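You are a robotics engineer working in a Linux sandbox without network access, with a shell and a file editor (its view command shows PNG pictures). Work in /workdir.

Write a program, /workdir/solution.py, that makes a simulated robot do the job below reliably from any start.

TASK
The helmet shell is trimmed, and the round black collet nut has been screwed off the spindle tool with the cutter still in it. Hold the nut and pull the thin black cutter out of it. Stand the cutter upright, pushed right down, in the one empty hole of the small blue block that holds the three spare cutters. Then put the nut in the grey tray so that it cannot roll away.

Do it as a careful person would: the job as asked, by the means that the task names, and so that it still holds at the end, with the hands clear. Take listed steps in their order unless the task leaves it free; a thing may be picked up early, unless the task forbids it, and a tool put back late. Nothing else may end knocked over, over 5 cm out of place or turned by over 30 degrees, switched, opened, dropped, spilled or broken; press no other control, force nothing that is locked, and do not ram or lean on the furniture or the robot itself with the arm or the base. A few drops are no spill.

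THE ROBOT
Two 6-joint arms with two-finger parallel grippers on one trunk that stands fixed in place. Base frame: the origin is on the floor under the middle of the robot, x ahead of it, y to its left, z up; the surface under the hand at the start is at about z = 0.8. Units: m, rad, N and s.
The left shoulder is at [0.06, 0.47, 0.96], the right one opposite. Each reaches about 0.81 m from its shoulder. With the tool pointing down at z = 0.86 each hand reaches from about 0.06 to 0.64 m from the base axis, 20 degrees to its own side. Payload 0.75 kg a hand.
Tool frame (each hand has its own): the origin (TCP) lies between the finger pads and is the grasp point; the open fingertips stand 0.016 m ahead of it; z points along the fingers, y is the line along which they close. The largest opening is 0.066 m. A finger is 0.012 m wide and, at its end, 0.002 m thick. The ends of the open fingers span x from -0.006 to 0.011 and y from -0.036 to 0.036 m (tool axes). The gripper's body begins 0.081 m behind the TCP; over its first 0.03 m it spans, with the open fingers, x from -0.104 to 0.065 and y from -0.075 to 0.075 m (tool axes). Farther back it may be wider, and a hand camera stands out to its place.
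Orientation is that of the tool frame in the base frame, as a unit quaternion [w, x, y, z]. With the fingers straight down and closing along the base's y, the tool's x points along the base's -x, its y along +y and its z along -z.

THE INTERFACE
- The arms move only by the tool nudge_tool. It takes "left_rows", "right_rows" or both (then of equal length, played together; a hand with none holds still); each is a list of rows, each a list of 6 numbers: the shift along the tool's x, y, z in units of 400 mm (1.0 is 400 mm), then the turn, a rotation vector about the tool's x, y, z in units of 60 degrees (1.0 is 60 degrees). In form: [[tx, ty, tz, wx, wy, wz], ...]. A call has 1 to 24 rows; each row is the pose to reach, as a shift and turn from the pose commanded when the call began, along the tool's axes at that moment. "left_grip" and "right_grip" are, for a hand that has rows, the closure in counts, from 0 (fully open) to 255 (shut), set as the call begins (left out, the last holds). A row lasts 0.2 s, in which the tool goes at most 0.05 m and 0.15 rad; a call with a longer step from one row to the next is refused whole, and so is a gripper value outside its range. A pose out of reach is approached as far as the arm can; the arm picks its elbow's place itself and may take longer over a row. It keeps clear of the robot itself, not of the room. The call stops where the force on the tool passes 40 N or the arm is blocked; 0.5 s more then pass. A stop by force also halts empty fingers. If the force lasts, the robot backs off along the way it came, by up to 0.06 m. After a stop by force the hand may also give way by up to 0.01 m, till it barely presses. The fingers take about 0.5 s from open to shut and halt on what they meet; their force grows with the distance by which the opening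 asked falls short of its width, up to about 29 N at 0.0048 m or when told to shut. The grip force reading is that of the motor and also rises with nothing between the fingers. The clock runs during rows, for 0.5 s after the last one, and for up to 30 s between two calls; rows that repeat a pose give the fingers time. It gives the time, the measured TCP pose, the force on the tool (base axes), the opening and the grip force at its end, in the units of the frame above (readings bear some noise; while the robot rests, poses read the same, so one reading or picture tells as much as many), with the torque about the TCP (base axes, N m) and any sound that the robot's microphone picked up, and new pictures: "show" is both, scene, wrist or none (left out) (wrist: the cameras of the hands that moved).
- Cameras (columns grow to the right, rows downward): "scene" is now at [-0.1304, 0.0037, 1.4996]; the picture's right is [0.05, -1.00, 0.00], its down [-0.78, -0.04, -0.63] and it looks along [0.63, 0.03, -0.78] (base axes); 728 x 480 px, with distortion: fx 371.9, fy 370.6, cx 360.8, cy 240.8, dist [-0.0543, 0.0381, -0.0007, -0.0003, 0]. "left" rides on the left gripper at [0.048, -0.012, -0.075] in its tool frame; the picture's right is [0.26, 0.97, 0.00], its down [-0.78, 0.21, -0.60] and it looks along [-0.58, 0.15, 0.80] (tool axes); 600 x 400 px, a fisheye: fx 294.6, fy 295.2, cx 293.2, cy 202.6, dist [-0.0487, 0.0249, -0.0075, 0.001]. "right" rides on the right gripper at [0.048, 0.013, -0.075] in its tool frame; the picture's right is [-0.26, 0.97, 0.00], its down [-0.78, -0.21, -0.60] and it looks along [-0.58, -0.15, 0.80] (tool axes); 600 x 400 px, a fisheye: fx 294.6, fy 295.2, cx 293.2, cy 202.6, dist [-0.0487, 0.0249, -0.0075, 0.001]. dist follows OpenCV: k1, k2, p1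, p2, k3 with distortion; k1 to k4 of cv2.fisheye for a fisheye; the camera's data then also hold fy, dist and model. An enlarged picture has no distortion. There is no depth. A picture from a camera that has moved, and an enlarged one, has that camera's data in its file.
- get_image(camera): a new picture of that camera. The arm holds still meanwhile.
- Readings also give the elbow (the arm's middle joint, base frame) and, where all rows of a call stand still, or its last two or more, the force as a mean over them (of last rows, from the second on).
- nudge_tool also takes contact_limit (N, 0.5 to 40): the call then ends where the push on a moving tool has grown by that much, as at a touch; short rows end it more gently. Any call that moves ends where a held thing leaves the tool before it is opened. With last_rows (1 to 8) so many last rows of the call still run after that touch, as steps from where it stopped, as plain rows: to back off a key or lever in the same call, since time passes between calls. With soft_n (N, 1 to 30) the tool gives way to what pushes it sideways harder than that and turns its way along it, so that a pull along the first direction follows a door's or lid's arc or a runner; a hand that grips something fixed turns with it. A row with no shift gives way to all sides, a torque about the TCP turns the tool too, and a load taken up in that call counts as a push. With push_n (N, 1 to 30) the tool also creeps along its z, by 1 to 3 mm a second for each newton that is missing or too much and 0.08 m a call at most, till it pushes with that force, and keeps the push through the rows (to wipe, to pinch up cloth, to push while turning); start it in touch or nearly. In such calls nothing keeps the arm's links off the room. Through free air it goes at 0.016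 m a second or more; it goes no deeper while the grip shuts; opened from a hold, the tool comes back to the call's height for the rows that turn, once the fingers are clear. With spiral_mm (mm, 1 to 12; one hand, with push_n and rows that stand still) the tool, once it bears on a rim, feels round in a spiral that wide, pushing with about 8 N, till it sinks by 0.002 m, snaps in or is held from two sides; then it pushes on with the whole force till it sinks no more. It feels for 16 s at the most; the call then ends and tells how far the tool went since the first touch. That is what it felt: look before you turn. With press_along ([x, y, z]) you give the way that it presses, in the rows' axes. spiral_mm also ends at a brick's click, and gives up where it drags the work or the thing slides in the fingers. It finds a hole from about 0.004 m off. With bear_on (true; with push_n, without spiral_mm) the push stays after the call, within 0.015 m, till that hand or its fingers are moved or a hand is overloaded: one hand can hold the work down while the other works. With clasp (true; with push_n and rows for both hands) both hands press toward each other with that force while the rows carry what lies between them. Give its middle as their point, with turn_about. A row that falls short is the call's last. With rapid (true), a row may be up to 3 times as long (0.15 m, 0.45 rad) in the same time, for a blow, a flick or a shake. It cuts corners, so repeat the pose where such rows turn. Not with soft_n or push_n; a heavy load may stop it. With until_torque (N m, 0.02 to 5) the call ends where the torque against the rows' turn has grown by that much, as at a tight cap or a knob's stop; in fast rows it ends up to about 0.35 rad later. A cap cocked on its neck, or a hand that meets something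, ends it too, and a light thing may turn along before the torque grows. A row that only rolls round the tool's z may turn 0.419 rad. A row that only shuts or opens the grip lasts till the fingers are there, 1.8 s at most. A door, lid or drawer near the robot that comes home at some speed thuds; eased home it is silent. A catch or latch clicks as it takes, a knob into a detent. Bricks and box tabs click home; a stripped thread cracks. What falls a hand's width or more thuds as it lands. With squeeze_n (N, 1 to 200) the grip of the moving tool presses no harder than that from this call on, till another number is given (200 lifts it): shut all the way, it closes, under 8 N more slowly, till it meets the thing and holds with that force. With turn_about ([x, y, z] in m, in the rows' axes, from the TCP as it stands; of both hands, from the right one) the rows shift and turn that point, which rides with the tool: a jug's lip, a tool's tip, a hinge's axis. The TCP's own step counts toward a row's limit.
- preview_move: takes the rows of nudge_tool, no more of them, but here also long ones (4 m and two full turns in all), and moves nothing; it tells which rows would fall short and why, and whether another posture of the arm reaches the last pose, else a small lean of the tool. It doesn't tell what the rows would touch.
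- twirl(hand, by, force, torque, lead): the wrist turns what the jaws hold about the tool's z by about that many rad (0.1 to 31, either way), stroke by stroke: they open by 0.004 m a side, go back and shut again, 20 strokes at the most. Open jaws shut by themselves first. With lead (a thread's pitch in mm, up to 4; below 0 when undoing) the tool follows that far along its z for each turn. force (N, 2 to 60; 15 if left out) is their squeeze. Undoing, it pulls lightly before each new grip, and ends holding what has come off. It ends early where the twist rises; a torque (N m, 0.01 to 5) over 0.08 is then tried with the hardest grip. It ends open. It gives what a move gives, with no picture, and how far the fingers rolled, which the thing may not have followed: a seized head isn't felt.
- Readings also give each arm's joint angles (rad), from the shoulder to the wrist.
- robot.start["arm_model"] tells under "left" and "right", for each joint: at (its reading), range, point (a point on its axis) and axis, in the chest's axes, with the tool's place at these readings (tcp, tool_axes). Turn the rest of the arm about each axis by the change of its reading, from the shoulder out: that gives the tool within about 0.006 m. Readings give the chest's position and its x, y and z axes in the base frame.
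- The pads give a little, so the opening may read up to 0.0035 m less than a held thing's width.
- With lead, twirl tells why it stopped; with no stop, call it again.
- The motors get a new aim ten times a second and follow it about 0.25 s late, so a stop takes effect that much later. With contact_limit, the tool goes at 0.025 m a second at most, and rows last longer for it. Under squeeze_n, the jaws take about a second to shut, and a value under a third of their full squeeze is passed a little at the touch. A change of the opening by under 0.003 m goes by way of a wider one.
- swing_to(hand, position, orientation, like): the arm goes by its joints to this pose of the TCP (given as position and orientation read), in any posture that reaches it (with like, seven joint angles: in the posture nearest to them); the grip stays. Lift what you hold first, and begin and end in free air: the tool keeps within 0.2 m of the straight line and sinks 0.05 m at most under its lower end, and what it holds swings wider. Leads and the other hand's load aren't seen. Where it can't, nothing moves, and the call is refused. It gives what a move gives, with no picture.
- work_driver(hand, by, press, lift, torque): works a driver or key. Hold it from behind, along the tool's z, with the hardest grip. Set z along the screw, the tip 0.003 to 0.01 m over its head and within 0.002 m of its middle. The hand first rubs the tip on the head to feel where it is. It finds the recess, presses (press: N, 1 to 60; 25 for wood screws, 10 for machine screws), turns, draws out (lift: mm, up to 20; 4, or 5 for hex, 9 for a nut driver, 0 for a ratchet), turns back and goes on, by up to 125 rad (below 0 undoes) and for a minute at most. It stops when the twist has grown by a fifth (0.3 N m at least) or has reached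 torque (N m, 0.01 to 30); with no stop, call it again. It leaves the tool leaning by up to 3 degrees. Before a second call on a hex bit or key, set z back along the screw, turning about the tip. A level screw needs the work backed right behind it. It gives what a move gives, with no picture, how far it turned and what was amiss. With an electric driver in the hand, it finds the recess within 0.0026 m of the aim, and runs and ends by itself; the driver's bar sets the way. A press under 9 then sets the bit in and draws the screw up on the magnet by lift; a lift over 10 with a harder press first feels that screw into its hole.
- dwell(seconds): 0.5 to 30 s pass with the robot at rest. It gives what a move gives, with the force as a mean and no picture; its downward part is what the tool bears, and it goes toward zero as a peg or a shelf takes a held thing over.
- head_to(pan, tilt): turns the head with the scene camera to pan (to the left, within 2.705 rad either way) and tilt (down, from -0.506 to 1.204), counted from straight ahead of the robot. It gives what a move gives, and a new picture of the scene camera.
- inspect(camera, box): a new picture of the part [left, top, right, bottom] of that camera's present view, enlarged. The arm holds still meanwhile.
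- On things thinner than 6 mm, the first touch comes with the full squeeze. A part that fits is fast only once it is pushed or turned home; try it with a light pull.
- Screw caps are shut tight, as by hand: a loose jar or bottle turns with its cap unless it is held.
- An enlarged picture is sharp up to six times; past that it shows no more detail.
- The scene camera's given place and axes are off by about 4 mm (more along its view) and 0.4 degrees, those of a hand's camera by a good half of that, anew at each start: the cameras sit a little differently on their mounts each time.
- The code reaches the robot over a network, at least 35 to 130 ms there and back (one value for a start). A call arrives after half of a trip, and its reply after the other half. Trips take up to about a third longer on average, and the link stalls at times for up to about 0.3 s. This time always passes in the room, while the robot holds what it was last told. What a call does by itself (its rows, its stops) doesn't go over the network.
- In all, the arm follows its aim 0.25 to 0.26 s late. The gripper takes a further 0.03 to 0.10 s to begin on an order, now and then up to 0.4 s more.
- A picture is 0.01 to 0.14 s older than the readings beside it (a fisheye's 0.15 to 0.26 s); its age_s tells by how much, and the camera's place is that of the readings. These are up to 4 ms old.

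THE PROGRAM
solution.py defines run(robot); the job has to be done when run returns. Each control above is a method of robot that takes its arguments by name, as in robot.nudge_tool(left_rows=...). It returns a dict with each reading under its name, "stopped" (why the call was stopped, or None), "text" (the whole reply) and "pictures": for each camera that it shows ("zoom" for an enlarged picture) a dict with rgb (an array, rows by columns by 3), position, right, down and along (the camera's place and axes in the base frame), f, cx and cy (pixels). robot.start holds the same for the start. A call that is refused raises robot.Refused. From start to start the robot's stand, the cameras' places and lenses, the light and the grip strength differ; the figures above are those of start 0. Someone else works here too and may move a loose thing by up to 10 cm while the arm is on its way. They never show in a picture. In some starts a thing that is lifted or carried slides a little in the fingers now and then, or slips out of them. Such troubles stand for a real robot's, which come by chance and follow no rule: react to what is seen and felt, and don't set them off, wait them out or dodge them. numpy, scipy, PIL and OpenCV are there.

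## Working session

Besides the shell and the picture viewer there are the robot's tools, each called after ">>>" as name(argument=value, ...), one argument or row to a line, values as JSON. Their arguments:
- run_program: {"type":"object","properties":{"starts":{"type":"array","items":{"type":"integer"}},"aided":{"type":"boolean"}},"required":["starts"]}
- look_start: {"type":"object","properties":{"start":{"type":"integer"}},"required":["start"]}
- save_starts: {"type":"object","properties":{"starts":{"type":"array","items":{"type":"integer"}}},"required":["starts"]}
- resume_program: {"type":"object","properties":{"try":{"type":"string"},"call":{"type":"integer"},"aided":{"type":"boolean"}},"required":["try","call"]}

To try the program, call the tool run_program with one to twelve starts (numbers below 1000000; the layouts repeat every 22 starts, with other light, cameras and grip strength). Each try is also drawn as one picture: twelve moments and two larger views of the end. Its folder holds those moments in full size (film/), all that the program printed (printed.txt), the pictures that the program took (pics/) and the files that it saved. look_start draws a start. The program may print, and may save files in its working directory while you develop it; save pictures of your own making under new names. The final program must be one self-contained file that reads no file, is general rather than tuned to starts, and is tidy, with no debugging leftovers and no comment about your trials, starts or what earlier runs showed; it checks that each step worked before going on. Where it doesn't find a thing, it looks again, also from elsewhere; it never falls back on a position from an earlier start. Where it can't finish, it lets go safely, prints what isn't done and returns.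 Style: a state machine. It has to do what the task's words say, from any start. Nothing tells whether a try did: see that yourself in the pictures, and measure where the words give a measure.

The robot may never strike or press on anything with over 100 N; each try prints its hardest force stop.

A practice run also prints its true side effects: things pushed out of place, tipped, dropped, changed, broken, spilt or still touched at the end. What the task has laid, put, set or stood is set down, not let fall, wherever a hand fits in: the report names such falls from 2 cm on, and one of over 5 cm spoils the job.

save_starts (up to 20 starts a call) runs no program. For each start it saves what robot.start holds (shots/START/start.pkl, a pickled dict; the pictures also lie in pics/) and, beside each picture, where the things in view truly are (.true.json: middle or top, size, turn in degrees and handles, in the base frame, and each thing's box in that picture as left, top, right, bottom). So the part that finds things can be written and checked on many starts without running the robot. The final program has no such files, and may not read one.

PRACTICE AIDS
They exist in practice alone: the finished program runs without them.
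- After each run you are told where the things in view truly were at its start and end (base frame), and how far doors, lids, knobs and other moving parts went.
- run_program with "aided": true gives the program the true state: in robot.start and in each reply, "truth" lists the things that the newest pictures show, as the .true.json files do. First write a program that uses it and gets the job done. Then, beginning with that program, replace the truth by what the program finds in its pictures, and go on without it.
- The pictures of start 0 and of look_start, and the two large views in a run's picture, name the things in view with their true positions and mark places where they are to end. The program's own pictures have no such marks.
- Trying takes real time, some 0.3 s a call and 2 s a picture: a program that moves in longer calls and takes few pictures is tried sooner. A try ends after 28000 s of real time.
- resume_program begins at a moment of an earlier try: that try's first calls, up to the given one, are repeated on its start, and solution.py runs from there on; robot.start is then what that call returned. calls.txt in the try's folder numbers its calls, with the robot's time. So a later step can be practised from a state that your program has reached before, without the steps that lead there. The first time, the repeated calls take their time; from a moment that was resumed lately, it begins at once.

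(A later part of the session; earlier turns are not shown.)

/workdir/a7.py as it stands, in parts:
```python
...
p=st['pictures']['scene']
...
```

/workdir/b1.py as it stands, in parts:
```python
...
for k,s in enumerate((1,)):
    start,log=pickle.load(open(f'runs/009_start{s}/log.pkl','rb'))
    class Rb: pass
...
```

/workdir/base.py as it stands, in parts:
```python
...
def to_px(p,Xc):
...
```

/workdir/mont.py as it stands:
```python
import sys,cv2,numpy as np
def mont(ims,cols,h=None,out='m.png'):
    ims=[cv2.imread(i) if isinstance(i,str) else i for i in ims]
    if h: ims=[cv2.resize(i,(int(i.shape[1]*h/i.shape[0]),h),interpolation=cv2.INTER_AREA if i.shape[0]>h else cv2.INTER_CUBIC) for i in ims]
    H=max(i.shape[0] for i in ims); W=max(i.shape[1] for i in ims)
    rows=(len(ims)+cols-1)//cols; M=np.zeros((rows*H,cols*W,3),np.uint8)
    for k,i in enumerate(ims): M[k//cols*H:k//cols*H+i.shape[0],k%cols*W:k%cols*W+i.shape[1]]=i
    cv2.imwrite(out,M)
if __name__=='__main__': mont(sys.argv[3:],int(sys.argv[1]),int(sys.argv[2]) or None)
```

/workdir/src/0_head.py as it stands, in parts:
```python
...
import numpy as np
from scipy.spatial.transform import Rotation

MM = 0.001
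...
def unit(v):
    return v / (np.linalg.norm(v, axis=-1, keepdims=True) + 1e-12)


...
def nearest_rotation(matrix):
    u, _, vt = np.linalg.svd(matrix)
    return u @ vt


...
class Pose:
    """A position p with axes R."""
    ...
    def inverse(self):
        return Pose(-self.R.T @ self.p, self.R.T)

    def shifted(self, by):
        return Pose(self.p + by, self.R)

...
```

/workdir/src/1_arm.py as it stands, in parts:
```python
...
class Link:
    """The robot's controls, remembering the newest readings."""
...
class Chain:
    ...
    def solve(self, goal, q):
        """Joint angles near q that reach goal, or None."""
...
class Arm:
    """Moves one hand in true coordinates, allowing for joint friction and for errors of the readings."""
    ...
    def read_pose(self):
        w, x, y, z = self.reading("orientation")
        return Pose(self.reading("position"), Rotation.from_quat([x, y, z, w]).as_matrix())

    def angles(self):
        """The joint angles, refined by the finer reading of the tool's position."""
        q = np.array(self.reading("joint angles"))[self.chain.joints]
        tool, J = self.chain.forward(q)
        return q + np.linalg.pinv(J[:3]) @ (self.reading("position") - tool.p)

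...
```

```bash
cd /workdir && cat > b2.py <<'EOF'
import pickle,sys,numpy as np
exec(open('src/0_head.py').read())
start,log=pickle.load(open(f'runs/009_start0/log.pkl','rb'))
for c,kw,r in log:
    if c in('inspect','get_image'):
        k=list(r['pictures'])[0]; p=r['pictures'][k]
        print(c,kw,p['rgb'].shape,{a:b for a,b in p.items() if a not in('rgb','dist','right','down')},[a for a in r if a!='pictures'] if c=='inspect' and kw['camera']=='left' else '')
print(r.keys())
print([r for c,kw,r in log if c=='inspect'][-1]['text'])
print([r for c,kw,r in log if c=='inspect'][-1].get('truth'))
EOF
python3 b2.py | cut -c1-1500; cat a7.py
```

```text
inspect {'camera': 'scene', 'box': [160, 110, 560, 370]} (479, 728, 3) {'position': array([-1.2970e-01,  1.0000e-04,  1.5005e+00]), 'along': array([ 6.358e-01,  7.000e-04, -7.719e-01]), 'f': 665.4, 'cx': 365.2, 'cy': 240.5, 'age_s': 0.03} 
inspect {'camera': 'scene', 'box': [300, 190, 420, 290]} (479, 728, 3) {'position': array([-1.2970e-01,  1.0000e-04,  1.5005e+00]), 'along': array([ 6.358e-01,  7.000e-04, -7.719e-01]), 'f': 1770.9, 'cx': 367.7, 'cy': 243.1, 'age_s': 0.03} 
get_image {'camera': 'right', 'tag': 'nut'} (400, 600, 3) {'position': array([ 0.3639, -0.0891,  0.9762]), 'along': array([ 0.7344,  0.5225, -0.4333]), 'f': 294.6, 'cx': 293.2, 'cy': 202.6, 'fy': 295.2, 'model': 'fisheye', 'age_s': 0.23} 
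inspect {'camera': 'right', 'box': [150, 0, 450, 200]} (600, 600, 3) {'position': array([ 0.3639, -0.0891,  0.9762]), 'along': array([ 0.7343,  0.5224, -0.4336]), 'f': 418.2, 'cx': 282.1, 'cy': 506.4, 'age_s': 0.234} 
get_image {'camera': 'right', 'tag': 'nut'} (400, 600, 3) {'position': array([ 0.3841, -0.0694,  0.9211]), 'along': array([ 0.7338,  0.5243, -0.4319]), 'f': 294.6, 'cx': 293.2, 'cy': 202.6, 'fy': 295.2, 'model': 'fisheye', 'age_s': 0.229} 
inspect {'camera': 'right', 'box': [150, 0, 450, 200]} (600, 600, 3) {'position': array([ 0.3842, -0.0692,  0.9211]), 'along': array([ 0.7339,  0.5244, -0.4316]), 'f': 418.2, 'cx': 282.1, 'cy': 506.4, 'age_s': 0.232} 
get_image {'camera': 'right', 'tag': 'nut'} (400, 600, 3) {'position': array([0.2949, 0.0131, 0.9107]), 'along': array([ 0.9873, -0.1524, -0.0445]), 'f': 294.6, 'cx': 293.2, 'cy': 202.6, 'fy': 295.2, 'model': 'fisheye', 'age_s': 0.261} 
inspect {'camera': 'right', 'box': [150, 0, 450, 200]} (600, 600, 3) {'position': array([0.2951, 0.0131, 0.9111]), 'along': array([ 0.9873, -0.1525, -0.0444]), 'f': 418.2, 'cx': 282.1, 'cy': 506.4, 'age_s': 0.231} 
get_image {'camera': 'right', 'tag': 'nut'} (400, 600, 3) {'position': array([0.3271, 0.0143, 0.8683]), 'along': array([ 0.9875, -0.1521, -0.042 ]), 'f': 294.6, 'cx': 293.2, 'cy': 202.6, 'fy': 295.2, 'model': 'fisheye', 'age_s': 0.236} 
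inspect {'camera': 'right', 'box': [150, 0, 450, 200]} (600, 600, 3) {'position': array([0.3271, 0.0143, 0.8683]), 'along': array([ 0.9875, -0.1521, -0.042 ]), 'f': 418.2, 'cx': 282.1, 'cy': 506.4, 'age_s': 0.24} 
get_image {'camera': 'left', 'tag': 'nut'} (400, 600, 3) {'position': array([0.3057, 0.0148, 0.9319]), 'along': array([ 0.9975, -0.0188, -0.0685]), 'f': 294.6, 'cx': 293.2, 'cy': 202.6, 'fy': 295.2, 'model': 'fisheye', 'age_s': 0.232} 
inspect {'camera': 'left', 'box': [150, 0, 450, 200]} (600, 600, 3) {'position': array([0.3057, 0.0148, 0.9318]), 'along': array([ 0.9975, -0.019 , -0.0682]), 'f': 418.2, 'cx': 282.1, 'cy': 506.4, 'age_s': 0.216} ['stopped', 'text', '1.42 times; it has an f, cx and cy of its own', 'truth']
get_image {'camera': 'left', 'tag': 'nut'} (400, 600, 3) {'position': array([0.3433, 0.0094, 0.9002]), 'along': array([ 0.9969, -0.02  , -0.076 ]), 'f': 294.6, 'cx': 293.2, 'cy': 202.6, 'fy': 295.2, 'model': 'fisheye', 'age_s': 0.234} 
inspect {'camera': 'left', 'box': [150, 0, 450, 200]} (600, 600, 3) {'position': array([0.3435, 0.0092, 0.9001]), 'along': array([ 0.9969, -0.0201, -0.0758]), 'f': 418.2, 'cx': 282.1, 'cy': 506.4, 'age_s': 0.237} ['stopped', 'text', '1.42 times; it has an f, cx and cy of its own', 'truth']
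get_image {'camera': 'left', 'tag': 'nut'} (400, 600, 3) {'position': array([0.3456, 0.0088, 0.9003]), 'along': array([ 0.9969, -0.0238, -0.0757]), 'f': 294.6, 'cx': 293.2, 'cy': 202.6, 'fy': 295.2, 'model': 'fisheye', 'age_s': 0.233} 
dict_keys(['stopped', 'text', 't', 'left_position', 'left_orientation', 'left_force', 'left_ft_torque', 'left_opening', 'left_grasp_force', 'left_joint angles', 'left_elbow', 'right_position', 'right_orientation', 'right_force', 'right_ft_torque', 'right_opening', 'right_grasp_force', 'right_joint angles', 'right_elbow', "left joints allow a turn about the tool's z of", 'chest position', 'chest axes', 'head pan, tilt', 'truth', 'pictures'])
1.42 times; it has an f, cx and cy of its own
[{'name': 'collet nut', 'centre': [0.47, 0.0, 0.812], 'size': [0.042, 0.04, 0.024], 'yaw': -90.0, 'tilt': 0, 'foot_top_z': [0.8, 0.823]}, {'name': 'black router burr', 'centre': [0.47, 0.0, 0.839], 'size': [0.008, 0.008, 0.05], 'yaw': -90.0, 'tilt': 0, 'foot_top_z': [0.814, 0.864]}, {'name': 'fourth burr stand hole', 'top': [0.45, 0.125, 0.808], 'size': [0.009, 0.009], 'yaw': -90.0}, {'name': 'scrap tray', 'centre': [0.45, -0.19, 0.822], 'size': [0.2, 0.15, 0.045], 'yaw': -90.0, 'tilt': 0, 'foot_top_z': [0.8, 0.845]}, {'name': 'thick router burr', 'centre': [0.45, 0.155, 0.833], 'size': [0.009, 0.008, 0.05], 'yaw': -90.0, 'tilt': 0, 'foot_top_z': [0.808, 0.858]}, {'name': 'burr stand', 'centre': [0.45, 0.17, 0.815], 'size': [0.124, 0.044, 0.03], 'yaw': -90.0, 'tilt': 0, 'foot_top_z': [0.8, 0.83]}, {'name': 'slim router burr', 'centre': [0.45, 0.185, 0.833], 'size': [0.008, 0.008, 0.05], 'yaw': -90.0, 'tilt': 0, 'foot_top_z': [0.808, 0.858]}, {'name': 'medium router burr', 'centre': [0.45, 0.215, 0.833], 'size': [0.008, 0.008, 0.05], 'yaw': -90.0, 'tilt': 0,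 'foot_top_z': [0.808, 0.858]}, {'name': 'spindle tool', 'centre': [0.69, 0.141, 0.867], 'size': [0.092, 0.134, 0.268], 'yaw': 0.0, 'tilt': 90, 'foot_top_z': [0.8, 0.934]}, {'name': 'toggle clamp lever', 'centre': [0.629, -0.297, 0.917], 'handles': [[0.603, -0.297, 0.918]], 'moves': 'turns', 'axis': [0.0, 1.0, 0.0], 'pivot': [0.68, -0.297, 0.9], 'now': -0.0, 'shut_open': [0.0, 62.0]}]
from kin import *
from scipy.spatial import ConvexHull,cKDTree,Delaunay
np.set_printoptions(precision=2,suppress=True,linewidth=200)
def prism(zx,y0,y1): return np.array([[x,y,z] for z,x in zx for y in(y0,y1)],float)
def box(z0,z1,x0,x1,y0,y1): return prism([(z0,x0),(z0,x1),(z1,x0),(z1,x1)],y0,y1)
def surf(V):
    h=ConvexHull(V); o=[]
    for s in h.simplices:
        T=V[s]; n=int(max(np.linalg.norm(T-np.roll(T,1,0),axis=1))/3)+1
        o+=[(T[0]*i+T[1]*j+T[2]*(n-i-j))/n for i in range(n+1) for j in range(n+1-i)]
    return np.unique(np.round(o),axis=0)
def hand(o,side):
    f=np.vstack([box(16,16,-3,7,o,o+2),box(-48,-48,-26,31,o,o+22),box(-75,-75,-20,22,o-8,o+22)])
    P=[f,f*[1,-1,1],box(-103,-75,-18,28,-75,75),box(-135,-86,-38,15,-28,28),prism([(-95,-106),(-118,-117),(-138,-75),(-115,-63)],-23,23),box(-133,-117,-63,-38,-20,20),prism([(-74,56),(-85,64),(-96,48),(-85,40)],side*12-12,side*12+12),box(-210,-135,-30,30,-30,30)]
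    return [surf(p) for p in P]
names='f f bar motor d405 stalk eye wrist'.split()
Lh=hand(12,-1);Rh=hand(21,1)
li=np.concatenate([[i]*len(p) for i,p in enumerate(Lh)]);ri=np.concatenate([[i]*len(p) for i,p in enumerate(Rh)]);Lh=np.vstack(Lh);Rh=np.vstack(Rh)
for tr,tl in[(50,45),(50,50),(55,45),(55,50),(55,55)]:
    out=[]
    for da in(110,120,135,150,180):
        A=(Lh-[2,0,7])@lean(0,tl).T+[0,0,53]; B=(Rh-[2,0,7])@lean(da,tr).T+[0,0,13]
        d,j=cKDTree(B).query(A); k=d.argmin(); out.append(f'{da}: {d[k]:.0f} {names[li[k]]}-{names[ri[j[k]]]}')
    print(tr,tl,out,'right lowest',B[:,2].min().round(),'eye',B[ri==6,2].min().round(),'left eye',A[li==6,2].min().round())
st=pickle.load(open('shots/0/start.pkl','rb'))
K={h:Kin(st,h) for h in('left','right')}
def go(h,p,az,t):
    k=K[h]; q=k.at.copy(); p0=k.p
    for s in np.linspace(0,2,60)[1:]:
        q=k.ik(p0+(np.array(p)-p0)*s/2,lean(az*min(s,1),t*max(0,s-1)),q)
        if q is None: break
    print(h,p,az,t,q)
for y in(-0.02,0.04,0.1):
  for az in(110,120,130): go('right',[0.33,y,0.82],az,52)
  for az in(-30,-15): go('left',[0.33,y,0.86],az,50)
import json
from vis import rays
p=st['pictures']['scene']
for uv in[(360,314),(360,340),(200,303),(600,326),(200,326)]:
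    r=cam_R(p)@rays(p,uv)[0]; print(uv,[ (p['position']+r*(z-p['position'][2])/r[2]).round(3) for z in(0.8,0.835)])
```

```bash
cd /workdir && cat > src/2_vision.py <<'EOF'
# ---------------------------------------------------------------- vision

class View:
    """An undistorted picture. Points and poses are given in the camera's own axes."""

    def __init__(self, picture):
        axes = np.column_stack([picture["right"], picture["down"], picture["along"]])
        self.camera = Pose(picture["position"], nearest_rotation(axes))
        self.f, self.centre = picture["f"], np.array([picture["cx"], picture["cy"]])
        rgb = cv2.GaussianBlur(picture["rgb"].astype(np.float32), (0, 0), 0.8)
        grey = rgb.mean(axis=2)
        rgb = rgb / np.median(rgb[grey >= np.percentile(grey, 70)], axis=0)
        red, blue = rgb[..., 0], rgb[..., 2]
        self.layers = {"dark": 1 - rgb.mean(axis=2), "blue": 2.5 * (blue - red) / (blue + red + 0.1)}
        self.clear = np.ones(grey.shape, np.float32)

    def pixels(self, points):
        return points[..., :2] / np.maximum(points[..., 2:], 8 * MM) * self.f + self.centre

    def rays(self, pixels):
        return np.concatenate([(pixels - self.centre) / self.f, np.ones_like(pixels[..., :1])], axis=-1)

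    def sample(self, layer, pixels):
        at = np.atleast_2d(pixels).astype(np.float32)
        values = cv2.remap(layer, at.reshape(len(at), -1, 2), None, cv2.INTER_LINEAR)
        return values.reshape(at.shape[:-1])

    def cover(self, shape, pose, margin):
        """Leave out of all fits what the shape hides."""
        for part in shape.parts:
            hull = cv2.convexHull(self.pixels(pose @ part).round().astype(np.int32))
            cv2.fillConvexPoly(self.clear, hull, 0.0)
            cv2.polylines(self.clear, [hull], True, 0.0, 2 * margin)


class Shape:
    """A body made of convex parts (point sets), and the picture layer in which it stands out."""

    def __init__(self, parts, layer="dark", contrast=0.08):
        self.parts, self.layer, self.contrast = parts, layer, contrast
        self.points = np.vstack(parts)

    def outline(self, view, pose, spacing=3.0):
        """Points of the body on its visible outline, and the outline's outward normals in the picture."""
        hulls, found = [], []
        for part in self.parts:
            flat = view.pixels(pose @ part)
            order = cv2.convexHull(flat.astype(np.float32), returnPoints=False)[:, 0]
            edges = np.roll(flat[order], -1, axis=0) - flat[order]
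            normals = unit(edges[:, ::-1] * [1, -1])
            hulls.append((normals, (normals * flat[order]).sum(axis=1)))
            run = np.r_[0, np.cumsum(np.linalg.norm(edges, axis=1))]
            along = np.linspace(0, run[-1], int(min(run[-1] / spacing, 500)) + 1, endpoint=False)
            corners = part[np.r_[order, order[0]]]
            points = np.column_stack([np.interp(along, run, c) for c in corners.T])
            found.append((points, normals[np.searchsorted(run, along, side="right") - 1]))
        owner = np.concatenate([np.full(len(points), i) for i, (points, _) in enumerate(found)])
        points, normals = (np.vstack(column) for column in zip(*found))
        beyond = view.pixels(pose @ points) + 1.5 * normals
        keep = view.sample(view.clear, beyond) > 0.99
        for i, (sides, offsets) in enumerate(hulls):
            keep &= (owner == i) | ((beyond @ sides.T - offsets).max(axis=1) > 0)
        return points[keep], normals[keep]

    def find_edges(self, view, pixels, normals, reach):
        """How far along each normal the picture's edge lies; not a number where there is none."""
        steps = np.arange(-reach - 1.5, reach + 1.6, 0.5)
        at = pixels[:, None] + steps[:, None] * normals[:, None]
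        profile = view.sample(view.layers[self.layer], at)
        usable = view.sample(view.clear, at) > 0.99
        fall = (profile[:, :-4] - profile[:, 4:]) * (usable[:, :-4] & usable[:, 4:])
        places = steps[2:-2]
        rank = fall * np.exp(-0.5 * (places / reach) ** 2)
        best = rank.argmax(axis=1)
        peak = fall[np.arange(len(fall)), best]
        crest = np.clip(fall - 0.6 * peak[:, None], 0, None) * (np.abs(places - places[best, None]) < 3) + 1e-9
        return np.where(peak > self.contrast, crest @ places / crest.sum(axis=1), np.nan)

    def match(self, view, pose, within):
        """The shift in the picture, up to within pixels, at which the silhouette fits best, and how well."""
        flats = [view.pixels(pose @ part) / 2 for part in self.parts]
        corner = np.floor(np.vstack(flats).min(axis=0)) - 8
        size = np.clip(np.vstack(flats).max(axis=0) - corner + 9, 1, 600).astype(int)
        inside = np.zeros(size[::-1], np.float32)
        for flat in flats:
            cv2.fillConvexPoly(inside, cv2.convexHull((flat - corner).round().astype(np.int32)), 1.0)
        around = cv2.dilate(inside, np.ones((13, 13))) - inside
        layer = view.layers[self.layer]
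        if self.layer == "dark":
            layer = layer - np.clip(view.layers["blue"] - 0.3, 0, 1)
        layer = ((np.clip(layer, 0, 0.6) / 0.6 - 0.5) * view.clear)[::2, ::2]
        template = inside / inside.sum() - around / max(around.sum(), 1)
        response = cv2.filter2D(layer, -1, template, anchor=tuple(size // 2), borderType=cv2.BORDER_CONSTANT)
        shifts = 2 * (np.dstack(np.indices(layer.shape)[::-1]) - corner - size // 2)
        response[np.linalg.norm(shifts, axis=2) > within] = -1
        best = np.unravel_index(response.argmax(), response.shape)
        return shifts[best], float(response[best])


class Fit:
    """Estimates unknowns x (normal, zero mean, covariance prior) so that shapes at place(x) fit a view."""

    def __init__(self, view, shapes, place, prior):
        self.view, self.shapes, self.place = view, shapes, place
        self.prior, self.cov = np.linalg.inv(prior), prior
        self.x = np.zeros(len(prior))
        self.score = 0.0

    def slopes(self, points):
        """The points' pixels, and how these change with the unknowns."""
        pixels = self.view.pixels(self.place(self.x) @ points)
        moved = [self.view.pixels(self.place(self.x + 1e-5 * e) @ points) for e in np.eye(len(self.x))]
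        return pixels, (np.stack(moved, axis=2) - pixels[..., None]) / 1e-5

    def search(self):
        """Jump to where the first shape's silhouette matches best, as far as the prior allows."""
        shape = self.shapes[0]
        middle = shape.points.mean(axis=0, keepdims=True)
        pixel, J = self.slopes(middle)
        within = 4 * np.sqrt(np.linalg.eigvalsh(J[0] @ self.cov @ J[0].T).max()) + 6
        goal = pixel + shape.match(self.view, self.place(self.x), within)[0]
        for _ in range(4):
            pixel, J = self.slopes(middle)
            self.x += np.linalg.solve(J[0].T @ J[0] + self.prior, J[0].T @ (goal - pixel)[0] - self.prior @ self.x)
        return self

    def refine(self, reaches=(14, 10, 7, 5, 3, 3)):
        """Pull the outlines onto the picture's edges; score is the share of them that lies on one."""
        blur = 0.0  # blur and glare make everything look a little thinner or thicker
        for reach in reaches:
            outlines = [shape.outline(self.view, self.place(self.x)) for shape in self.shapes]
            if min(len(points) for points, _ in outlines) < 6:
                self.score = 0.0
                return self
            rows, misses, weights = [], [], []
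            for shape, (points, normals) in zip(self.shapes, outlines):
                pixels, J = self.slopes(points)
                miss = shape.find_edges(self.view, pixels + blur * normals, normals, reach)
                rows.append(np.column_stack([np.einsum("ni,nij->nj", normals, J), np.ones(len(points))]))
                misses.append(np.nan_to_num(miss, nan=1e3))
                weights.append(np.full(len(points), min(1.0, 6 / np.sqrt(len(points)))))
            J, miss, weight = np.vstack(rows), np.concatenate(misses), np.concatenate(weights)
            prior = block_diag(self.prior, 1 / 0.4 ** 2)
            step = np.zeros(len(prior))
            for width in (2.0 * reach, reach, 0.6 * reach):
                w = weight * np.clip(1 - ((miss - J @ step) / width) ** 2, 0, 1) ** 2 * (3 / reach) ** 2
                information = J.T @ (J * w[:, None]) + prior
                step = np.linalg.solve(information, J.T @ (w * miss) - prior @ np.r_[self.x, blur])
            self.x, blur = self.x + step[:-1], blur + step[-1]
            self.cov = np.linalg.inv(information)[:-1, :-1]
            self.score = float(np.mean(np.abs(miss - J @ step) < 1.5))
        return self

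    @property
    def surprise(self):
        """How many standard deviations the result lies from the prior."""
        return float(np.sqrt(self.x @ self.prior @ self.x))


EOF
sed -i 's/^from scipy.spatial.transform import Rotation/from scipy.linalg import block_diag\nfrom scipy.spatial.transform import Rotation/' src/0_head.py
cat > dv.py <<'EOF'
import pickle,sys,glob,numpy as np
for _f in ('0_head','1_arm','2_vision'): exec(open(f'/workdir/src/{_f}.py').read())
from mont import mont
import base
np.set_printoptions(precision=2,suppress=True,linewidth=220)
def undist(p,f=420,size=(600,600),c=(300,400)):
    u,v=np.meshgrid(np.arange(size[0]),np.arange(size[1]))
    X=np.column_stack([(u.ravel()-c[0])/f,(v.ravel()-c[1])/f,np.ones(u.size)])
    m=base.to_px(p,X).reshape(size[1],size[0],2).astype(np.float32)
    q={k:p[k] for k in('position','right','down','along')}; q.update(f=f,cx=c[0],cy=c[1],rgb=cv2.remap(p['rgb'],m,None,cv2.INTER_CUBIC,borderMode=cv2.BORDER_REPLICATE)); return q
def overlay(pic,view,items,z=2,crop=True,pad=25):
    im=cv2.resize(np.ascontiguousarray(pic['rgb'][...,::-1]),None,fx=z,fy=z,interpolation=cv2.INTER_CUBIC); A=[]
    for sh,pose in items:
        P,_=sh.outline(view,pose); px=view.pixels(pose@P); A.append(px)
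        for u in px: cv2.circle(im,tuple(np.round(((u+0.5)*z-0.5)*8).astype(int)),6,(0,0,255),-1,cv2.LINE_AA,3)
    A=np.vstack(A)
    if crop and len(A):
        a=np.clip((A.min(0)-pad)*z,0,None).astype(int); b=((A.max(0)+pad)*z).astype(int); im=im[a[1]:b[1],a[0]:b[0]]
    return im
def revolved(profile,n=48):
    a=np.linspace(0,2*np.pi,n,endpoint=False)
    return np.array([[r*np.cos(t),r*np.sin(t),z] for r,z in profile for t in a])*MM
class Rb: pass
def replay(path):
    start,log=pickle.load(open(path,'rb')); r=Rb(); r.start=start; return Link(r),start,log
def truth(rep,name): return [t for t in rep['truth'] if t['name']==name][0]
EOF
cat > b3.py <<'EOF'
from dv import *
def nutshape(v):
    return Shape([revolved([(v[0],0),(v[1],v[2]),(v[1],v[3]),(v[4],v[5]),(v[6],23.5)]),revolved([(3,23),(3,v[7])],24),revolved([(v[8],v[7]),(v[8],v[9])],24),revolved([(v[10],v[9]),(v[10],v[11])],24)])
v=np.array([18,20,2,17,19,21,17,40,4.2,43,2.9,64.0])
D=[]
for s in(0,1,4,7):
    link,start,log=replay(f'runs/009_start{s}/log.pkl'); arms={h:Arm(link,h) for h in('left','right')}
    nut=np.array(truth(start,'collet nut')['centre']); nut[2]=0.8
    for c,kw,r in log:
        if 'left_position' in r: link.readings=r
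        if c=='inspect' and kw['camera']!='scene':
            p=r['pictures']['zoom']; view=View(p); a=arms[kw['camera']]; mount=a.read_pose().inverse()@view.camera; q=a.angles()
            place=lambda x,a=a,q=q,mount=mount,nut=nut:(a.chain.pose(q+x[:6]).shifted(x[6:])@mount).inverse()@Pose(nut)
            F=Fit(view,[nutshape(v)],place,np.diag(a.BIAS_SPREAD**2)).search().refine()
            print(s,kw['camera'],round(F.score,2),round(F.surprise,1),np.degrees(F.x[:6]),F.x[6:]*1e3)
            D.append((p,view,F))
mont([overlay(p,w,[(F.shapes[0],F.place(F.x))],3) for p,w,F in D[:12]],6,500)
EOF
python3 b3.py
```

```text
0 right 0.87 2.5 [ 1.12  1.65 -2.68 -2.44  1.71 -2.45] [2.72 4.24 1.07]
0 right 0.82 2.8 [ 1.18  1.27 -3.09 -1.97  3.8  -2.02] [3.37 5.16 1.19]
0 right 0.91 1.8 [ 0.05 -0.15 -0.76  0.1  -2.46 -4.33] [1.33 1.56 1.06]
0 right 0.9 1.4 [ 0.62 -0.12 -0.62 -0.66 -1.91 -3.08] [0.63 1.43 0.63]
0 left 0.84 1.7 [-1.42  0.91 -0.96  0.45 -1.32 -2.65] [ 2.61 -1.54  0.64]
0 left 0.72 1.4 [-1.05  0.58 -0.53 -0.03 -1.42 -2.5 ] [ 2.05 -0.97  0.49]
1 right 0.95 2.3 [-0.04  2.06 -2.9   0.43  2.75  0.38] [3.52 3.69 1.07]
1 right 0.87 3.3 [ 0.01  2.17 -4.03  0.6   5.35  0.68] [5.01 5.41 1.24]
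1 right 0.91 1.2 [-1.2   0.49 -0.99 -0.04 -1.48  0.26] [ 1.63  0.7  -0.24]
1 right 0.91 1.0 [-0.82  0.47 -0.7  -1.14 -1.33  1.  ] [ 1.01  0.1  -0.71]
1 left 0.9 1.7 [-1.64  0.71 -0.92  2.36 -2.47 -0.27] [ 2.29 -1.24  0.08]
1 left 0.74 1.6 [-1.46  0.54 -0.76  2.45 -2.73 -0.29] [ 2.16 -1.04  0.04]
4 right 0.88 2.5 [ 0.34  2.5  -2.68 -1.6   2.93 -0.83] [3.43 3.91 0.87]
4 right 0.81 2.7 [ 0.17  2.13 -2.99 -0.99  4.37 -1.16] [4.11 4.13 0.76]
4 right 0.89 1.2 [-1.25  0.64 -0.77 -0.61 -1.37 -1.15] [1.87 0.75 0.01]
4 right 0.85 0.9 [-0.49  0.77 -0.67 -1.89 -0.33  0.13] [ 0.91  0.57 -0.64]
4 left 0.8 2.8 [-3.03  0.69 -0.29  5.    0.37 -2.12] [ 3.4  -0.97  0.9 ]
4 left 0.69 2.2 [-2.48  0.61 -0.11  4.32  1.18 -0.9 ] [ 2.6  -0.82  0.56]
7 right 0.92 2.1 [ 0.13  2.1  -2.44  0.31  2.31 -0.14] [3.12 3.3  0.76]
7 right 0.85 2.7 [ 0.07  1.94 -3.19  0.6   4.53  0.35] [4.09 4.42 0.94]
7 right 0.92 0.9 [-0.84  0.77 -0.48 -0.18 -1.68 -0.3 ] [ 1.29  0.51 -0.32]
7 right 0.88 0.7 [-0.46  0.77 -0.45 -0.89 -1.07  0.38] [ 0.78  0.36 -0.63]
7 left 0.91 1.2 [-0.42  0.86 -0.63 -0.65 -2.57 -1.79] [ 1.44 -1.34  0.01]
7 left 0.79 1.2 [-0.14  0.83 -0.86 -0.43 -1.86 -1.86] [ 1.54 -2.04  0.09]
```

View /workdir/m.png

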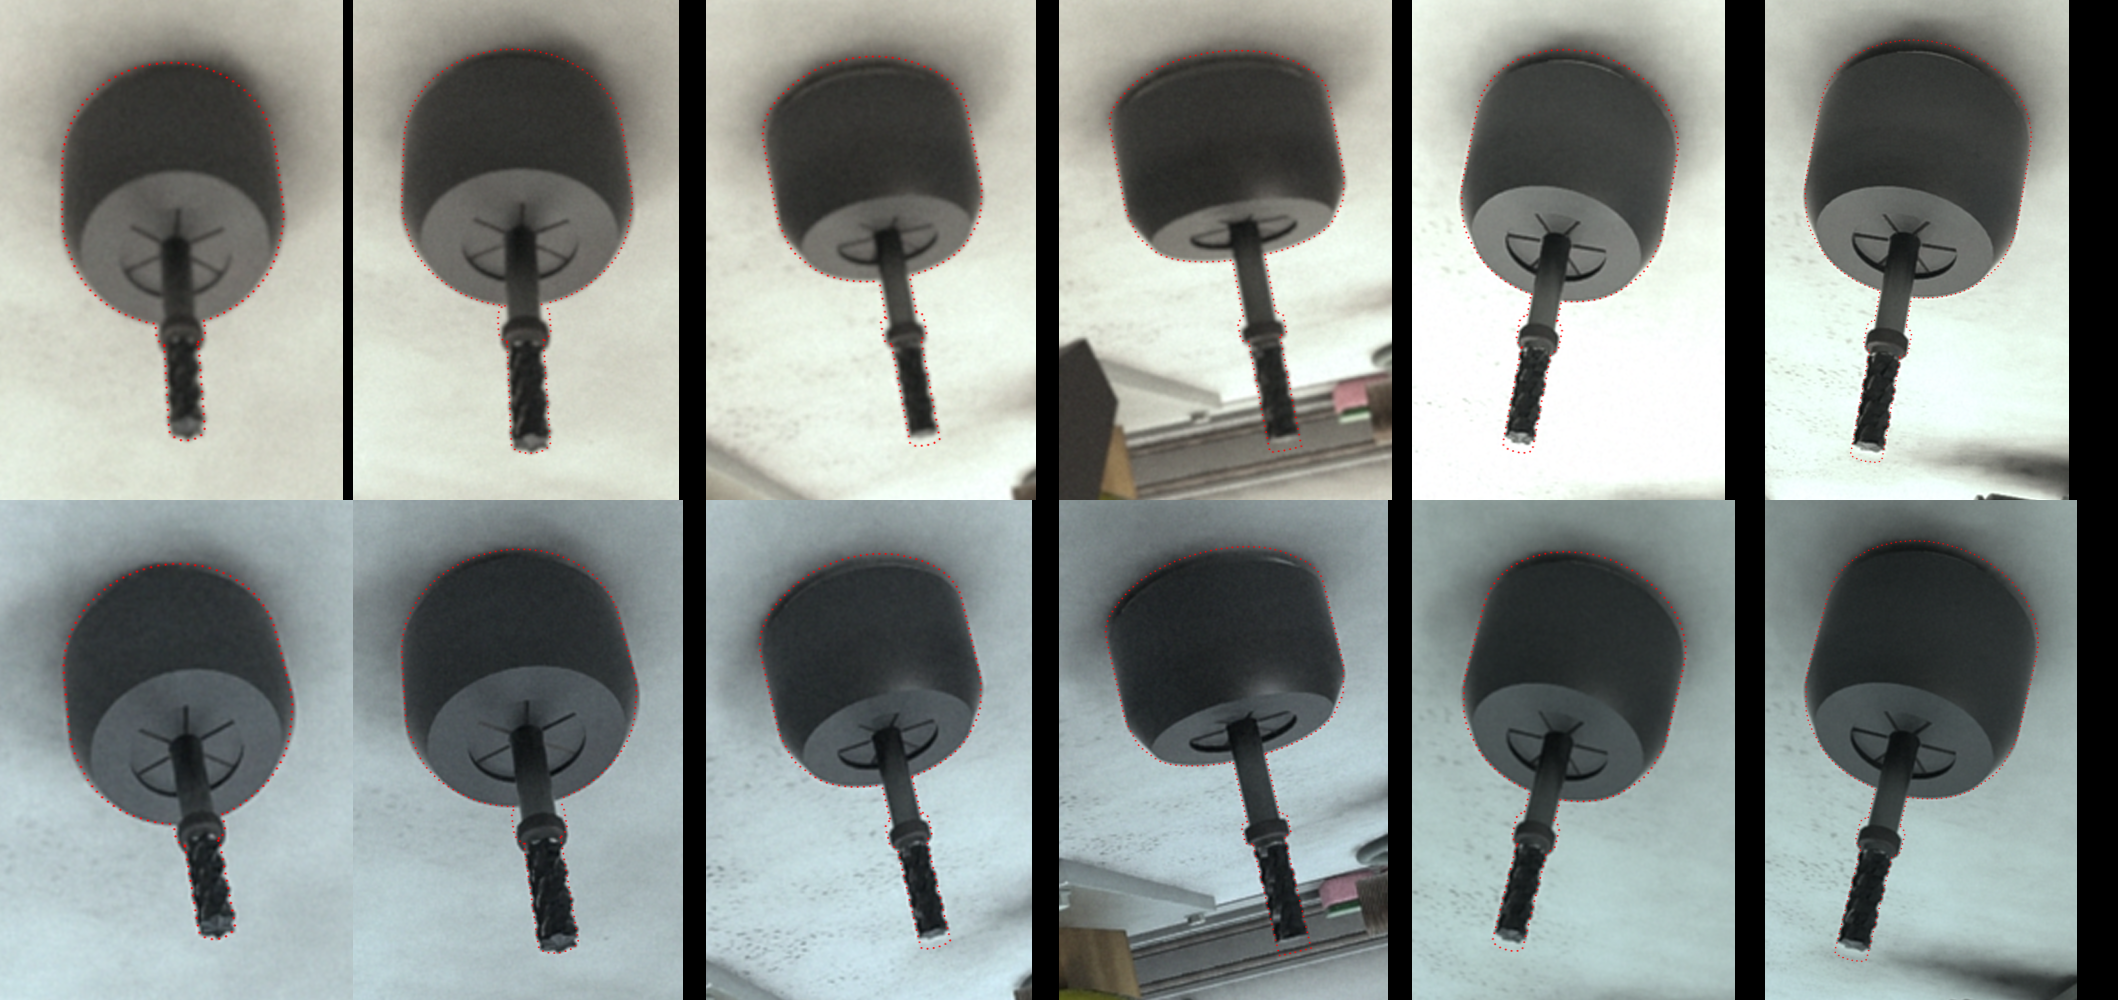

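```bash
cd /workdir && cat > b3.py <<'EOF'
from dv import *
from scipy.optimize import least_squares
names='r0 R z1 z2 r3 z3 rtop ztop zc0 rc zc1 rf zt rs'.split()
def parts(v):
    return [revolved([(v[0],0),(v[1],v[2]),(v[1],v[3]),(v[4],v[5]),(v[6],v[7])]),revolved([(v[13],23),(v[13],v[8])],24),revolved([(v[9],v[8]),(v[9],v[10])],24),revolved([(v[11],v[10]),(v[11],v[12])],24)]
v0=np.array([18,20,2,17,19,21,17,23.5,41.5,4.2,44,2.9,63.5,3]); v=v0.copy()
D=[]
for s in(0,1,4,7):
    link,start,log=replay(f'runs/009_start{s}/log.pkl'); arms={h:Arm(link,h) for h in('left','right')}
    nut=np.array(truth(start,'collet nut')['centre']); nut[2]=0.8
    for c,kw,r in log:
        if 'left_position' in r: link.readings=r
        if c=='inspect' and kw['camera']!='scene':
            p=r['pictures']['zoom']; view=View(p); a=arms[kw['camera']]; mount=a.read_pose().inverse()@view.camera; q=a.angles()
            place=lambda x,a=a,q=q,mount=mount,nut=nut:(a.chain.pose(q+x[:6]).shifted(x[6:])@mount).inverse()@Pose(nut)
            F=Fit(view,[Shape(parts(v))],place,np.diag(a.BIAS_SPREAD**2)).search().refine()
            D.append((p,view,F))
def sd(view,pose,P,Q):
    out=[]
    for part in P:
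        flat=view.pixels(pose@part); o=cv2.convexHull(flat.astype(np.float32),returnPoints=False)[:,0]; e=np.roll(flat[o],-1,0)-flat[o]; n=unit(e[:,::-1]*[1,-1]); out.append((Q@n.T-(n*flat[o]).sum(1)).max(1))
    return np.min(out,0)
for it in range(3):
    E=[]
    for p,view,F in D:
        F.shapes=[Shape(parts(v))]; F.refine((5,3,3)); pose=F.place(F.x); P,n=F.shapes[0].outline(view,pose); px=view.pixels(pose@P); m=F.shapes[0].find_edges(view,px,n,5); ok=np.isfinite(m); E.append((px+n*m[:,None])[ok])
    N=len(D)
    def res(z):
        P=parts(z[:14]); r=[(z[:14]-v0)/3]
        for i,(p,view,F) in enumerate(D):
            x=z[14+10*i:23+10*i]*Arm.BIAS_SPREAD; b=z[23+10*i]
            r+=[0.6*np.arcsinh(sd(view,F.place(x),P,E[i])-b),z[14+10*i:23+10*i]*0.5,[b/0.4]]
            if i%2: r.append((x-z[4+10*i:13+10*i]*Arm.BIAS_SPREAD)/np.r_[[0.001]*3,[0.003]*3,[0.0003]*3])
        return np.concatenate(r)
    z=np.r_[v,np.concatenate([np.r_[F.x/Arm.BIAS_SPREAD,0] for _,_,F in D])]
    r0=res(z); S=np.zeros((len(r0),len(z)),bool); S[:,:14]=1; k=14
    for i in range(N):
        n=len(E[i])+10+(9 if i%2 else 0); S[k:k+n,14+10*(i-i%2):24+10*i]=1; k+=n
    o=least_squares(res,z,jac_sparsity=S,diff_step=1e-4,max_nfev=25); v=o.x[:14]
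    for i,(p,view,F) in enumerate(D): F.x=o.x[14+10*i:23+10*i]*Arm.BIAS_SPREAD
    print(o.cost,dict(zip(names,v.round(2).tolist())),o.x[23::10])
for p,view,F in D: F.shapes=[Shape(parts(v))]; F.refine((3,3)); print(round(F.score,2),np.degrees(F.x[:6]),F.x[6:]*1e3)
mont([overlay(p,w,[(F.shapes[0],F.place(F.x))],3) for p,w,F in D[13::2]],6,500)
EOF
time python3 b3.py
```

```text
164.45882636986101 {'r0': 20.25, 'R': 20.85, 'z1': 0.54, 'z2': 18.14, 'r3': 19.52, 'z3': 20.17, 'rtop': 17.63, 'ztop': 23.7, 'zc0': 42.33, 'rc': 4.08, 'zc1': 44.7, 'rf': 2.97, 'zt': 63.96, 'rs': 2.87} [-0.02 -0.28 -0.18 -0.17  0.08  0.01 -0.09 -0.02  0.03  0.16 -0.04  0.09 -0.07 -0.14  0.01 -0.04  0.08  0.11 -0.05 -0.01  0.02  0.14  0.09  0.13]
155.03186682123066 {'r0': 20.35, 'R': 20.84, 'z1': 0.45, 'z2': 18.04, 'r3': 19.25, 'z3': 20.61, 'rtop': 17.62, 'ztop': 23.62, 'zc0': 42.25, 'rc': 4.08, 'zc1': 44.59, 'rf': 2.97, 'zt': 63.76, 'rs': 2.87} [-0.03 -0.26 -0.19 -0.17  0.08 -0.01 -0.12 -0.04  0.04  0.17 -0.04  0.09 -0.09 -0.13  0.03 -0.04  0.08  0.13 -0.07  0.01  0.02  0.13  0.1   0.12]
153.89699538685795 {'r0': 20.34, 'R': 20.84, 'z1': 0.45, 'z2': 18.05, 'r3': 19.12, 'z3': 20.8, 'rtop': 17.62, 'ztop': 23.62, 'zc0': 42.24, 'rc': 4.08, 'zc1': 44.59, 'rf': 2.97, 'zt': 63.77, 'rs': 2.87} [-0.03 -0.25 -0.19 -0.18  0.09 -0.01 -0.12 -0.04  0.03  0.16 -0.05  0.09 -0.08 -0.13  0.02 -0.03  0.07  0.13 -0.07  0.01  0.02  0.12  0.1   0.13]
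0.9 [ 1.35 -0.13 -0.3  -3.05 -0.37 -2.17] [-0.52  0.72  0.1 ]
0.88 [ 1.45 -0.39  0.06 -3.12 -0.25 -1.67] [-1.08  0.32  0.06]
0.99 [ 1.16 -0.51 -0.4  -0.51 -1.39 -3.4 ] [-0.09  1.    0.93]
0.99 [ 1.38 -0.54 -0.33 -0.43 -1.25 -2.84] [-0.31  1.03  0.8 ]
0.91 [-0.34  0.2  -0.23 -0.59 -0.23 -1.16] [ 0.7  -0.4   0.23]
0.83 [-0.15  0.16 -0.24 -0.69  0.06 -1.06] [ 0.53 -0.48  0.19]
0.97 [ 0.07  0.24 -0.59  0.28  0.71  0.19] [0.56 0.72 0.3 ]
0.92 [ 0.14  0.43 -0.79  0.33  0.97  0.14] [0.87 1.1  0.22]
0.98 [-0.13 -0.13 -0.47 -0.19 -0.55  0.83] [ 0.17  0.13 -0.17]
0.98 [-0.03 -0.01 -0.51 -0.23 -0.44  0.93] [ 0.12  0.21 -0.29]
0.97 [-0.55  0.14 -0.36  1.15 -1.31  1.4 ] [ 0.45 -0.04 -0.32]
0.84 [-0.63  0.19 -0.53  1.52 -1.43  1.21] [ 0.71 -0.37 -0.23]
0.91 [ 0.41  0.66 -0.22 -1.76  0.62 -0.93] [0.34 0.77 0.02]
0.88 [ 0.29  0.56 -0.15 -1.44  0.71 -0.98] [ 0.39  0.56 -0.03]
0.96 [-0.11  0.16 -0.37 -0.85 -0.15 -0.3 ] [ 0.36  0.4  -0.03]
0.95 [ 0.31  0.43 -0.23 -2.04  0.4   0.74] [-0.21  0.13 -0.64]
0.88 [-2.2  -0.01 -0.13  5.22  1.89 -1.54] [ 2.25 -0.66  1.12]
0.81 [-2.22 -0.06 -0.01  5.76  2.1  -1.9 ] [ 2.46 -0.81  1.23]
0.94 [ 0.25  0.23  0.08  0.16 -0.07 -0.39] [-0.01  0.1  -0.11]
0.92 [ 0.22  0.22  0.15  0.3  -0.08 -0.32] [-0.06  0.   -0.13]
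0.99 [ 0.22  0.2  -0.11 -0.07 -0.63  0.18] [-0.07  0.18 -0.18]
0.98 [ 0.28  0.36 -0.06 -0.64 -0.47  0.64] [-0.2   0.04 -0.46]
0.98 [ 0.75  0.43 -0.32 -1.67 -1.05 -0.22] [-0.25 -0.65 -0.3 ]
0.9 [ 0.71  0.39 -0.44 -1.33 -0.87 -0.61] [ 0.02 -0.99 -0.15]
real	0m28.681s
user	0m28.563s
sys	0m0.281s
```

View /workdir/m.png

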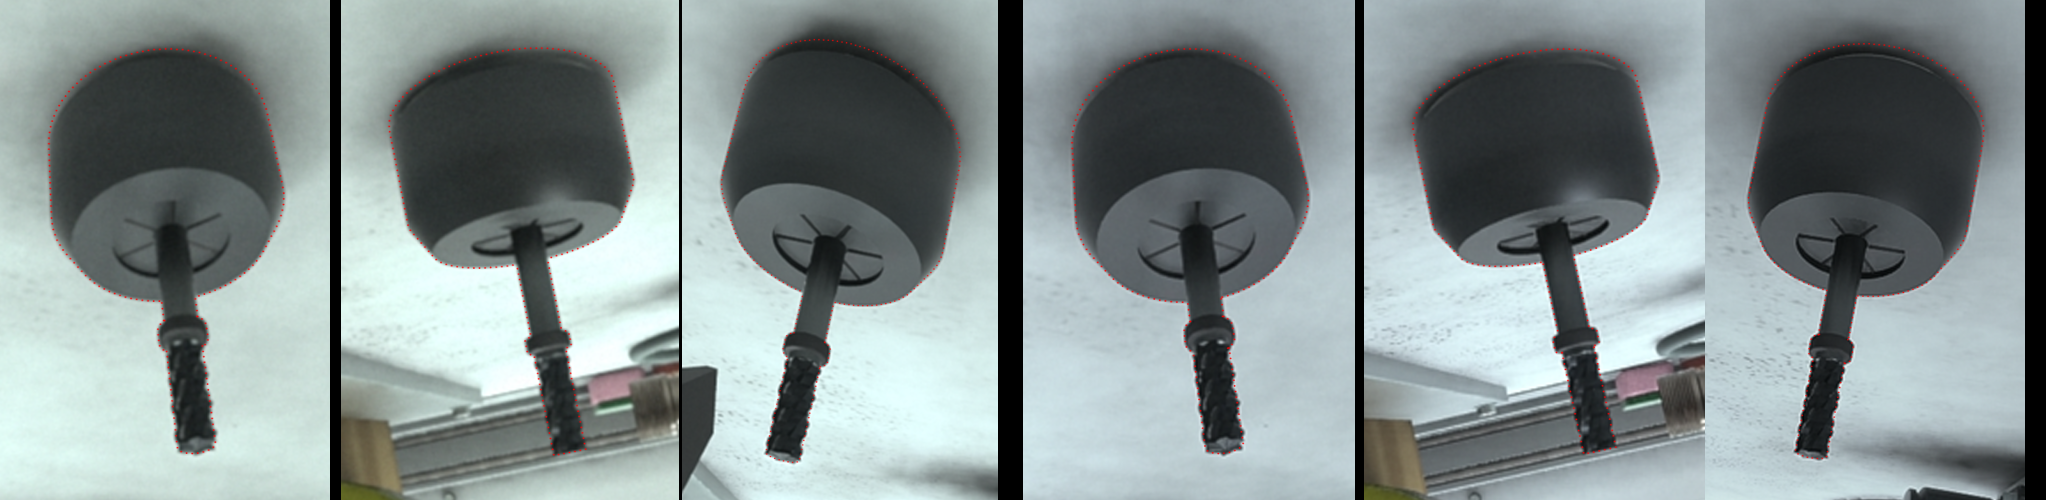

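```bash
cd /workdir && cat > b4.py <<'EOF'
from dv import *
from scipy.optimize import least_squares
names='zt xa xb t xa2 xb2 t2 o'.split()
def parts(v,opening=66):
    o=opening/2+v[7]
    P=np.array([[x,y,z] for z,xs,t in((v[0],v[1:3],v[3]),(-20,v[4:6],v[6])) for x in xs for y in(o,o+t)])*MM
    return [P,P*[1,-1,1]]
class Tips(Shape):
    def outline(self,view,pose,spacing=3.0):
        P,n=super().outline(view,pose,spacing); k=P[:,2]>-8*MM; return P[k],n[k]
v0=np.array([16,-3,7,2,-16,20,13,0.]); v=v0.copy()
D=[]
for s in range(40):
    start=pickle.load(open(f'shots/{s}/start.pkl','rb')); r=Rb(); r.start=start; link=Link(r)
    for h in('left','right'):
        a=Arm(link,h); p=undist(start['pictures'][h],f=420,size=(600,400),c=(300,200)); view=View(p); mount=a.read_pose().inverse()@view.camera
        place=lambda x,mount=mount: mount.shifted(x).inverse()
        F=Fit(view,[Tips(parts(v))],place,np.eye(3)*(2.5*MM)**2).refine((25,18,14,10,7,5,3)); D.append((p,view,F,mount))
print([round(F.score,2) for _,_,F,_ in D]); print(np.std([m.p for *_,m in D[::2]],0)*1e3,np.mean([m.p for *_,m in D[::2]],0)*1e3,np.mean([m.p for *_,m in D[1::2]],0)*1e3)
def sd(view,pose,P,Q):
    out=[]
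    for part in P:
        flat=view.pixels(pose@part); o=cv2.convexHull(flat.astype(np.float32),returnPoints=False)[:,0]; e=np.roll(flat[o],-1,0)-flat[o]; n=unit(e[:,::-1]*[1,-1]); out.append((Q@n.T-(n*flat[o]).sum(1)).max(1))
    return np.min(out,0)
for it,reach in enumerate((14,8,5,4)):
    E=[]
    for p,view,F,_ in D:
        F.shapes=[Tips(parts(v))]; F.refine((14,7,5,3,3)); pose=F.place(F.x); P,n=F.shapes[0].outline(view,pose); px=view.pixels(pose@P); m=F.shapes[0].find_edges(view,px,n,reach); ok=np.isfinite(m); E.append((px+n*m[:,None])[ok])
    N=len(D)
    def res(z):
        P=parts(z[:8]); r=[(z[:8]-v0)/[0.5,3,3,1,9,9,9,0.5]]
        for i,(p,view,F,_) in enumerate(D):
            x=z[8+4*i:11+4*i]*MM; b=z[11+4*i]
            r+=[0.5*np.arcsinh(sd(view,F.place(x),P,E[i])-b),x/0.002,[b/0.4]]
        return np.concatenate(r)
    z=np.r_[v,np.concatenate([np.r_[F.x/MM,0] for _,_,F,_ in D])]
    r0=res(z); S=np.zeros((len(r0),len(z)),bool); S[:,:8]=1; k=8
    for i in range(N):
        n=len(E[i])+4; S[k:k+n,8+4*i:12+4*i]=1; k+=n
    o=least_squares(res,z,jac_sparsity=S,max_nfev=25); v=o.x[:8]
    for i,(p,view,F,_) in enumerate(D): F.x=o.x[8+4*i:11+4*i]*MM
    X=o.x[8:].reshape(-1,4); print(round(o.cost),dict(zip(names,v.round(2).tolist())),X[::2].mean(0),X[1::2].mean(0),X.std(0))
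for p,view,F,_ in D: F.shapes=[Tips(parts(v))]; F.x[:]=0; F.refine((25,18,14,10,7,5,3))
print([round(F.score,2) for _,_,F,_ in D]); print(np.abs(np.array([F.x for _,_,F,_ in D])*1e3-X[:,:3]).max(0))
mont([overlay(p,w,[(F.shapes[0],F.place(F.x))],2,pad=50) for p,w,F,_ in D[:4]],2,450)
EOF
time python3 b4.py
```

```text
[0.25, 0.23, 0.18, 0.21, 0.23, 0.21, 0.23, 0.23, 0.22, 0.21, 0.2, 0.19, 0.24, 0.22, 0.24, 0.21, 0.22, 0.18, 0.22, 0.33, 0.24, 0.22, 0.27, 0.19, 0.21, 0.27, 0.2, 0.22, 0.24, 0.21, 0.22, 0.22, 0.29, 0.21, 0.22, 0.21, 0.21, 0.2, 0.23, 0.22, 0.23, 0.2, 0.27, 0.22, 0.21, 0.21, 0.19, 0.2, 0.26, 0.22, 0.22, 0.23, 0.22, 0.23, 0.23, 0.22, 0.2, 0.21, 0.21, 0.22, 0.21, 0.2, 0.21, 0.21, 0.22, 0.23, 0.24, 0.2, 0.24, 0.21, 0.2, 0.23, 0.21, 0.2, 0.28, 0.19, 0.21, 0.21, 0.26, 0.2]
[0.5  0.61 0.14] [ 47.46 -12.65 -75.2 ] [ 47.74  12.76 -75.56]
1495 {'zt': 15.83, 'xa': -1.32, 'xb': 8.6, 't': 1.27, 'xa2': -8.25, 'xb2': 15.95, 't2': 16.22, 'o': 0.05} [ 0.36  0.94 -0.44  0.06] [-0.4  -0.14  0.51  0.01] [2.   1.52 2.22 0.12]
895 {'zt': 15.77, 'xa': -1.22, 'xb': 8.58, 't': 1.59, 'xa2': -8.19, 'xb2': 15.55, 't2': 17.74, 'o': -0.05} [ 0.33  0.88 -0.36  0.02] [-0.37 -0.01  0.45  0.  ] [2.04 1.54 2.26 0.1 ]
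879 {'zt': 15.77, 'xa': -1.22, 'xb': 8.58, 't': 1.59, 'xa2': -8.18, 'xb2': 15.58, 't2': 17.63, 'o': -0.05} [ 0.33  0.88 -0.36  0.02] [-0.37 -0.01  0.45  0.  ] [2.03 1.54 2.25 0.11]
856 {'zt': 15.77, 'xa': -1.22, 'xb': 8.58, 't': 1.59, 'xa2': -8.18, 'xb2': 15.58, 't2': 17.64, 'o': -0.05} [ 0.33  0.88 -0.36  0.02] [-0.37 -0.01  0.45  0.  ] [2.04 1.54 2.26 0.1 ]
[0.85, 0.9, 0.88, 0.91, 0.91, 0.89, 0.91, 0.83, 0.91, 0.86, 0.9, 0.86, 0.87, 0.8, 0.86, 0.81, 0.91, 0.9, 0.9, 0.88, 0.76, 0.85, 0.9, 0.83, 0.95, 0.83, 0.9, 0.89, 0.88, 0.85, 0.93, 0.9, 0.87, 0.88, 0.9, 0.83, 0.92, 0.87, 0.89, 0.94, 0.84, 0.93, 0.9, 0.94, 0.94, 0.84, 0.95, 0.92, 0.99, 0.92, 0.91, 0.78, 0.94, 0.86, 0.92, 0.87, 0.71, 0.88, 0.94, 0.91, 0.87, 0.88, 0.93, 0.81, 0.86, 0.81, 0.8, 0.92, 0.93, 0.9, 0.91, 0.8, 0.92, 0.78, 0.83, 0.93, 0.92, 0.92, 0.87, 0.87]
[0.15 0.12 0.64]
real	0m13.150s
user	0m19.868s
sys	0m0.854s
```

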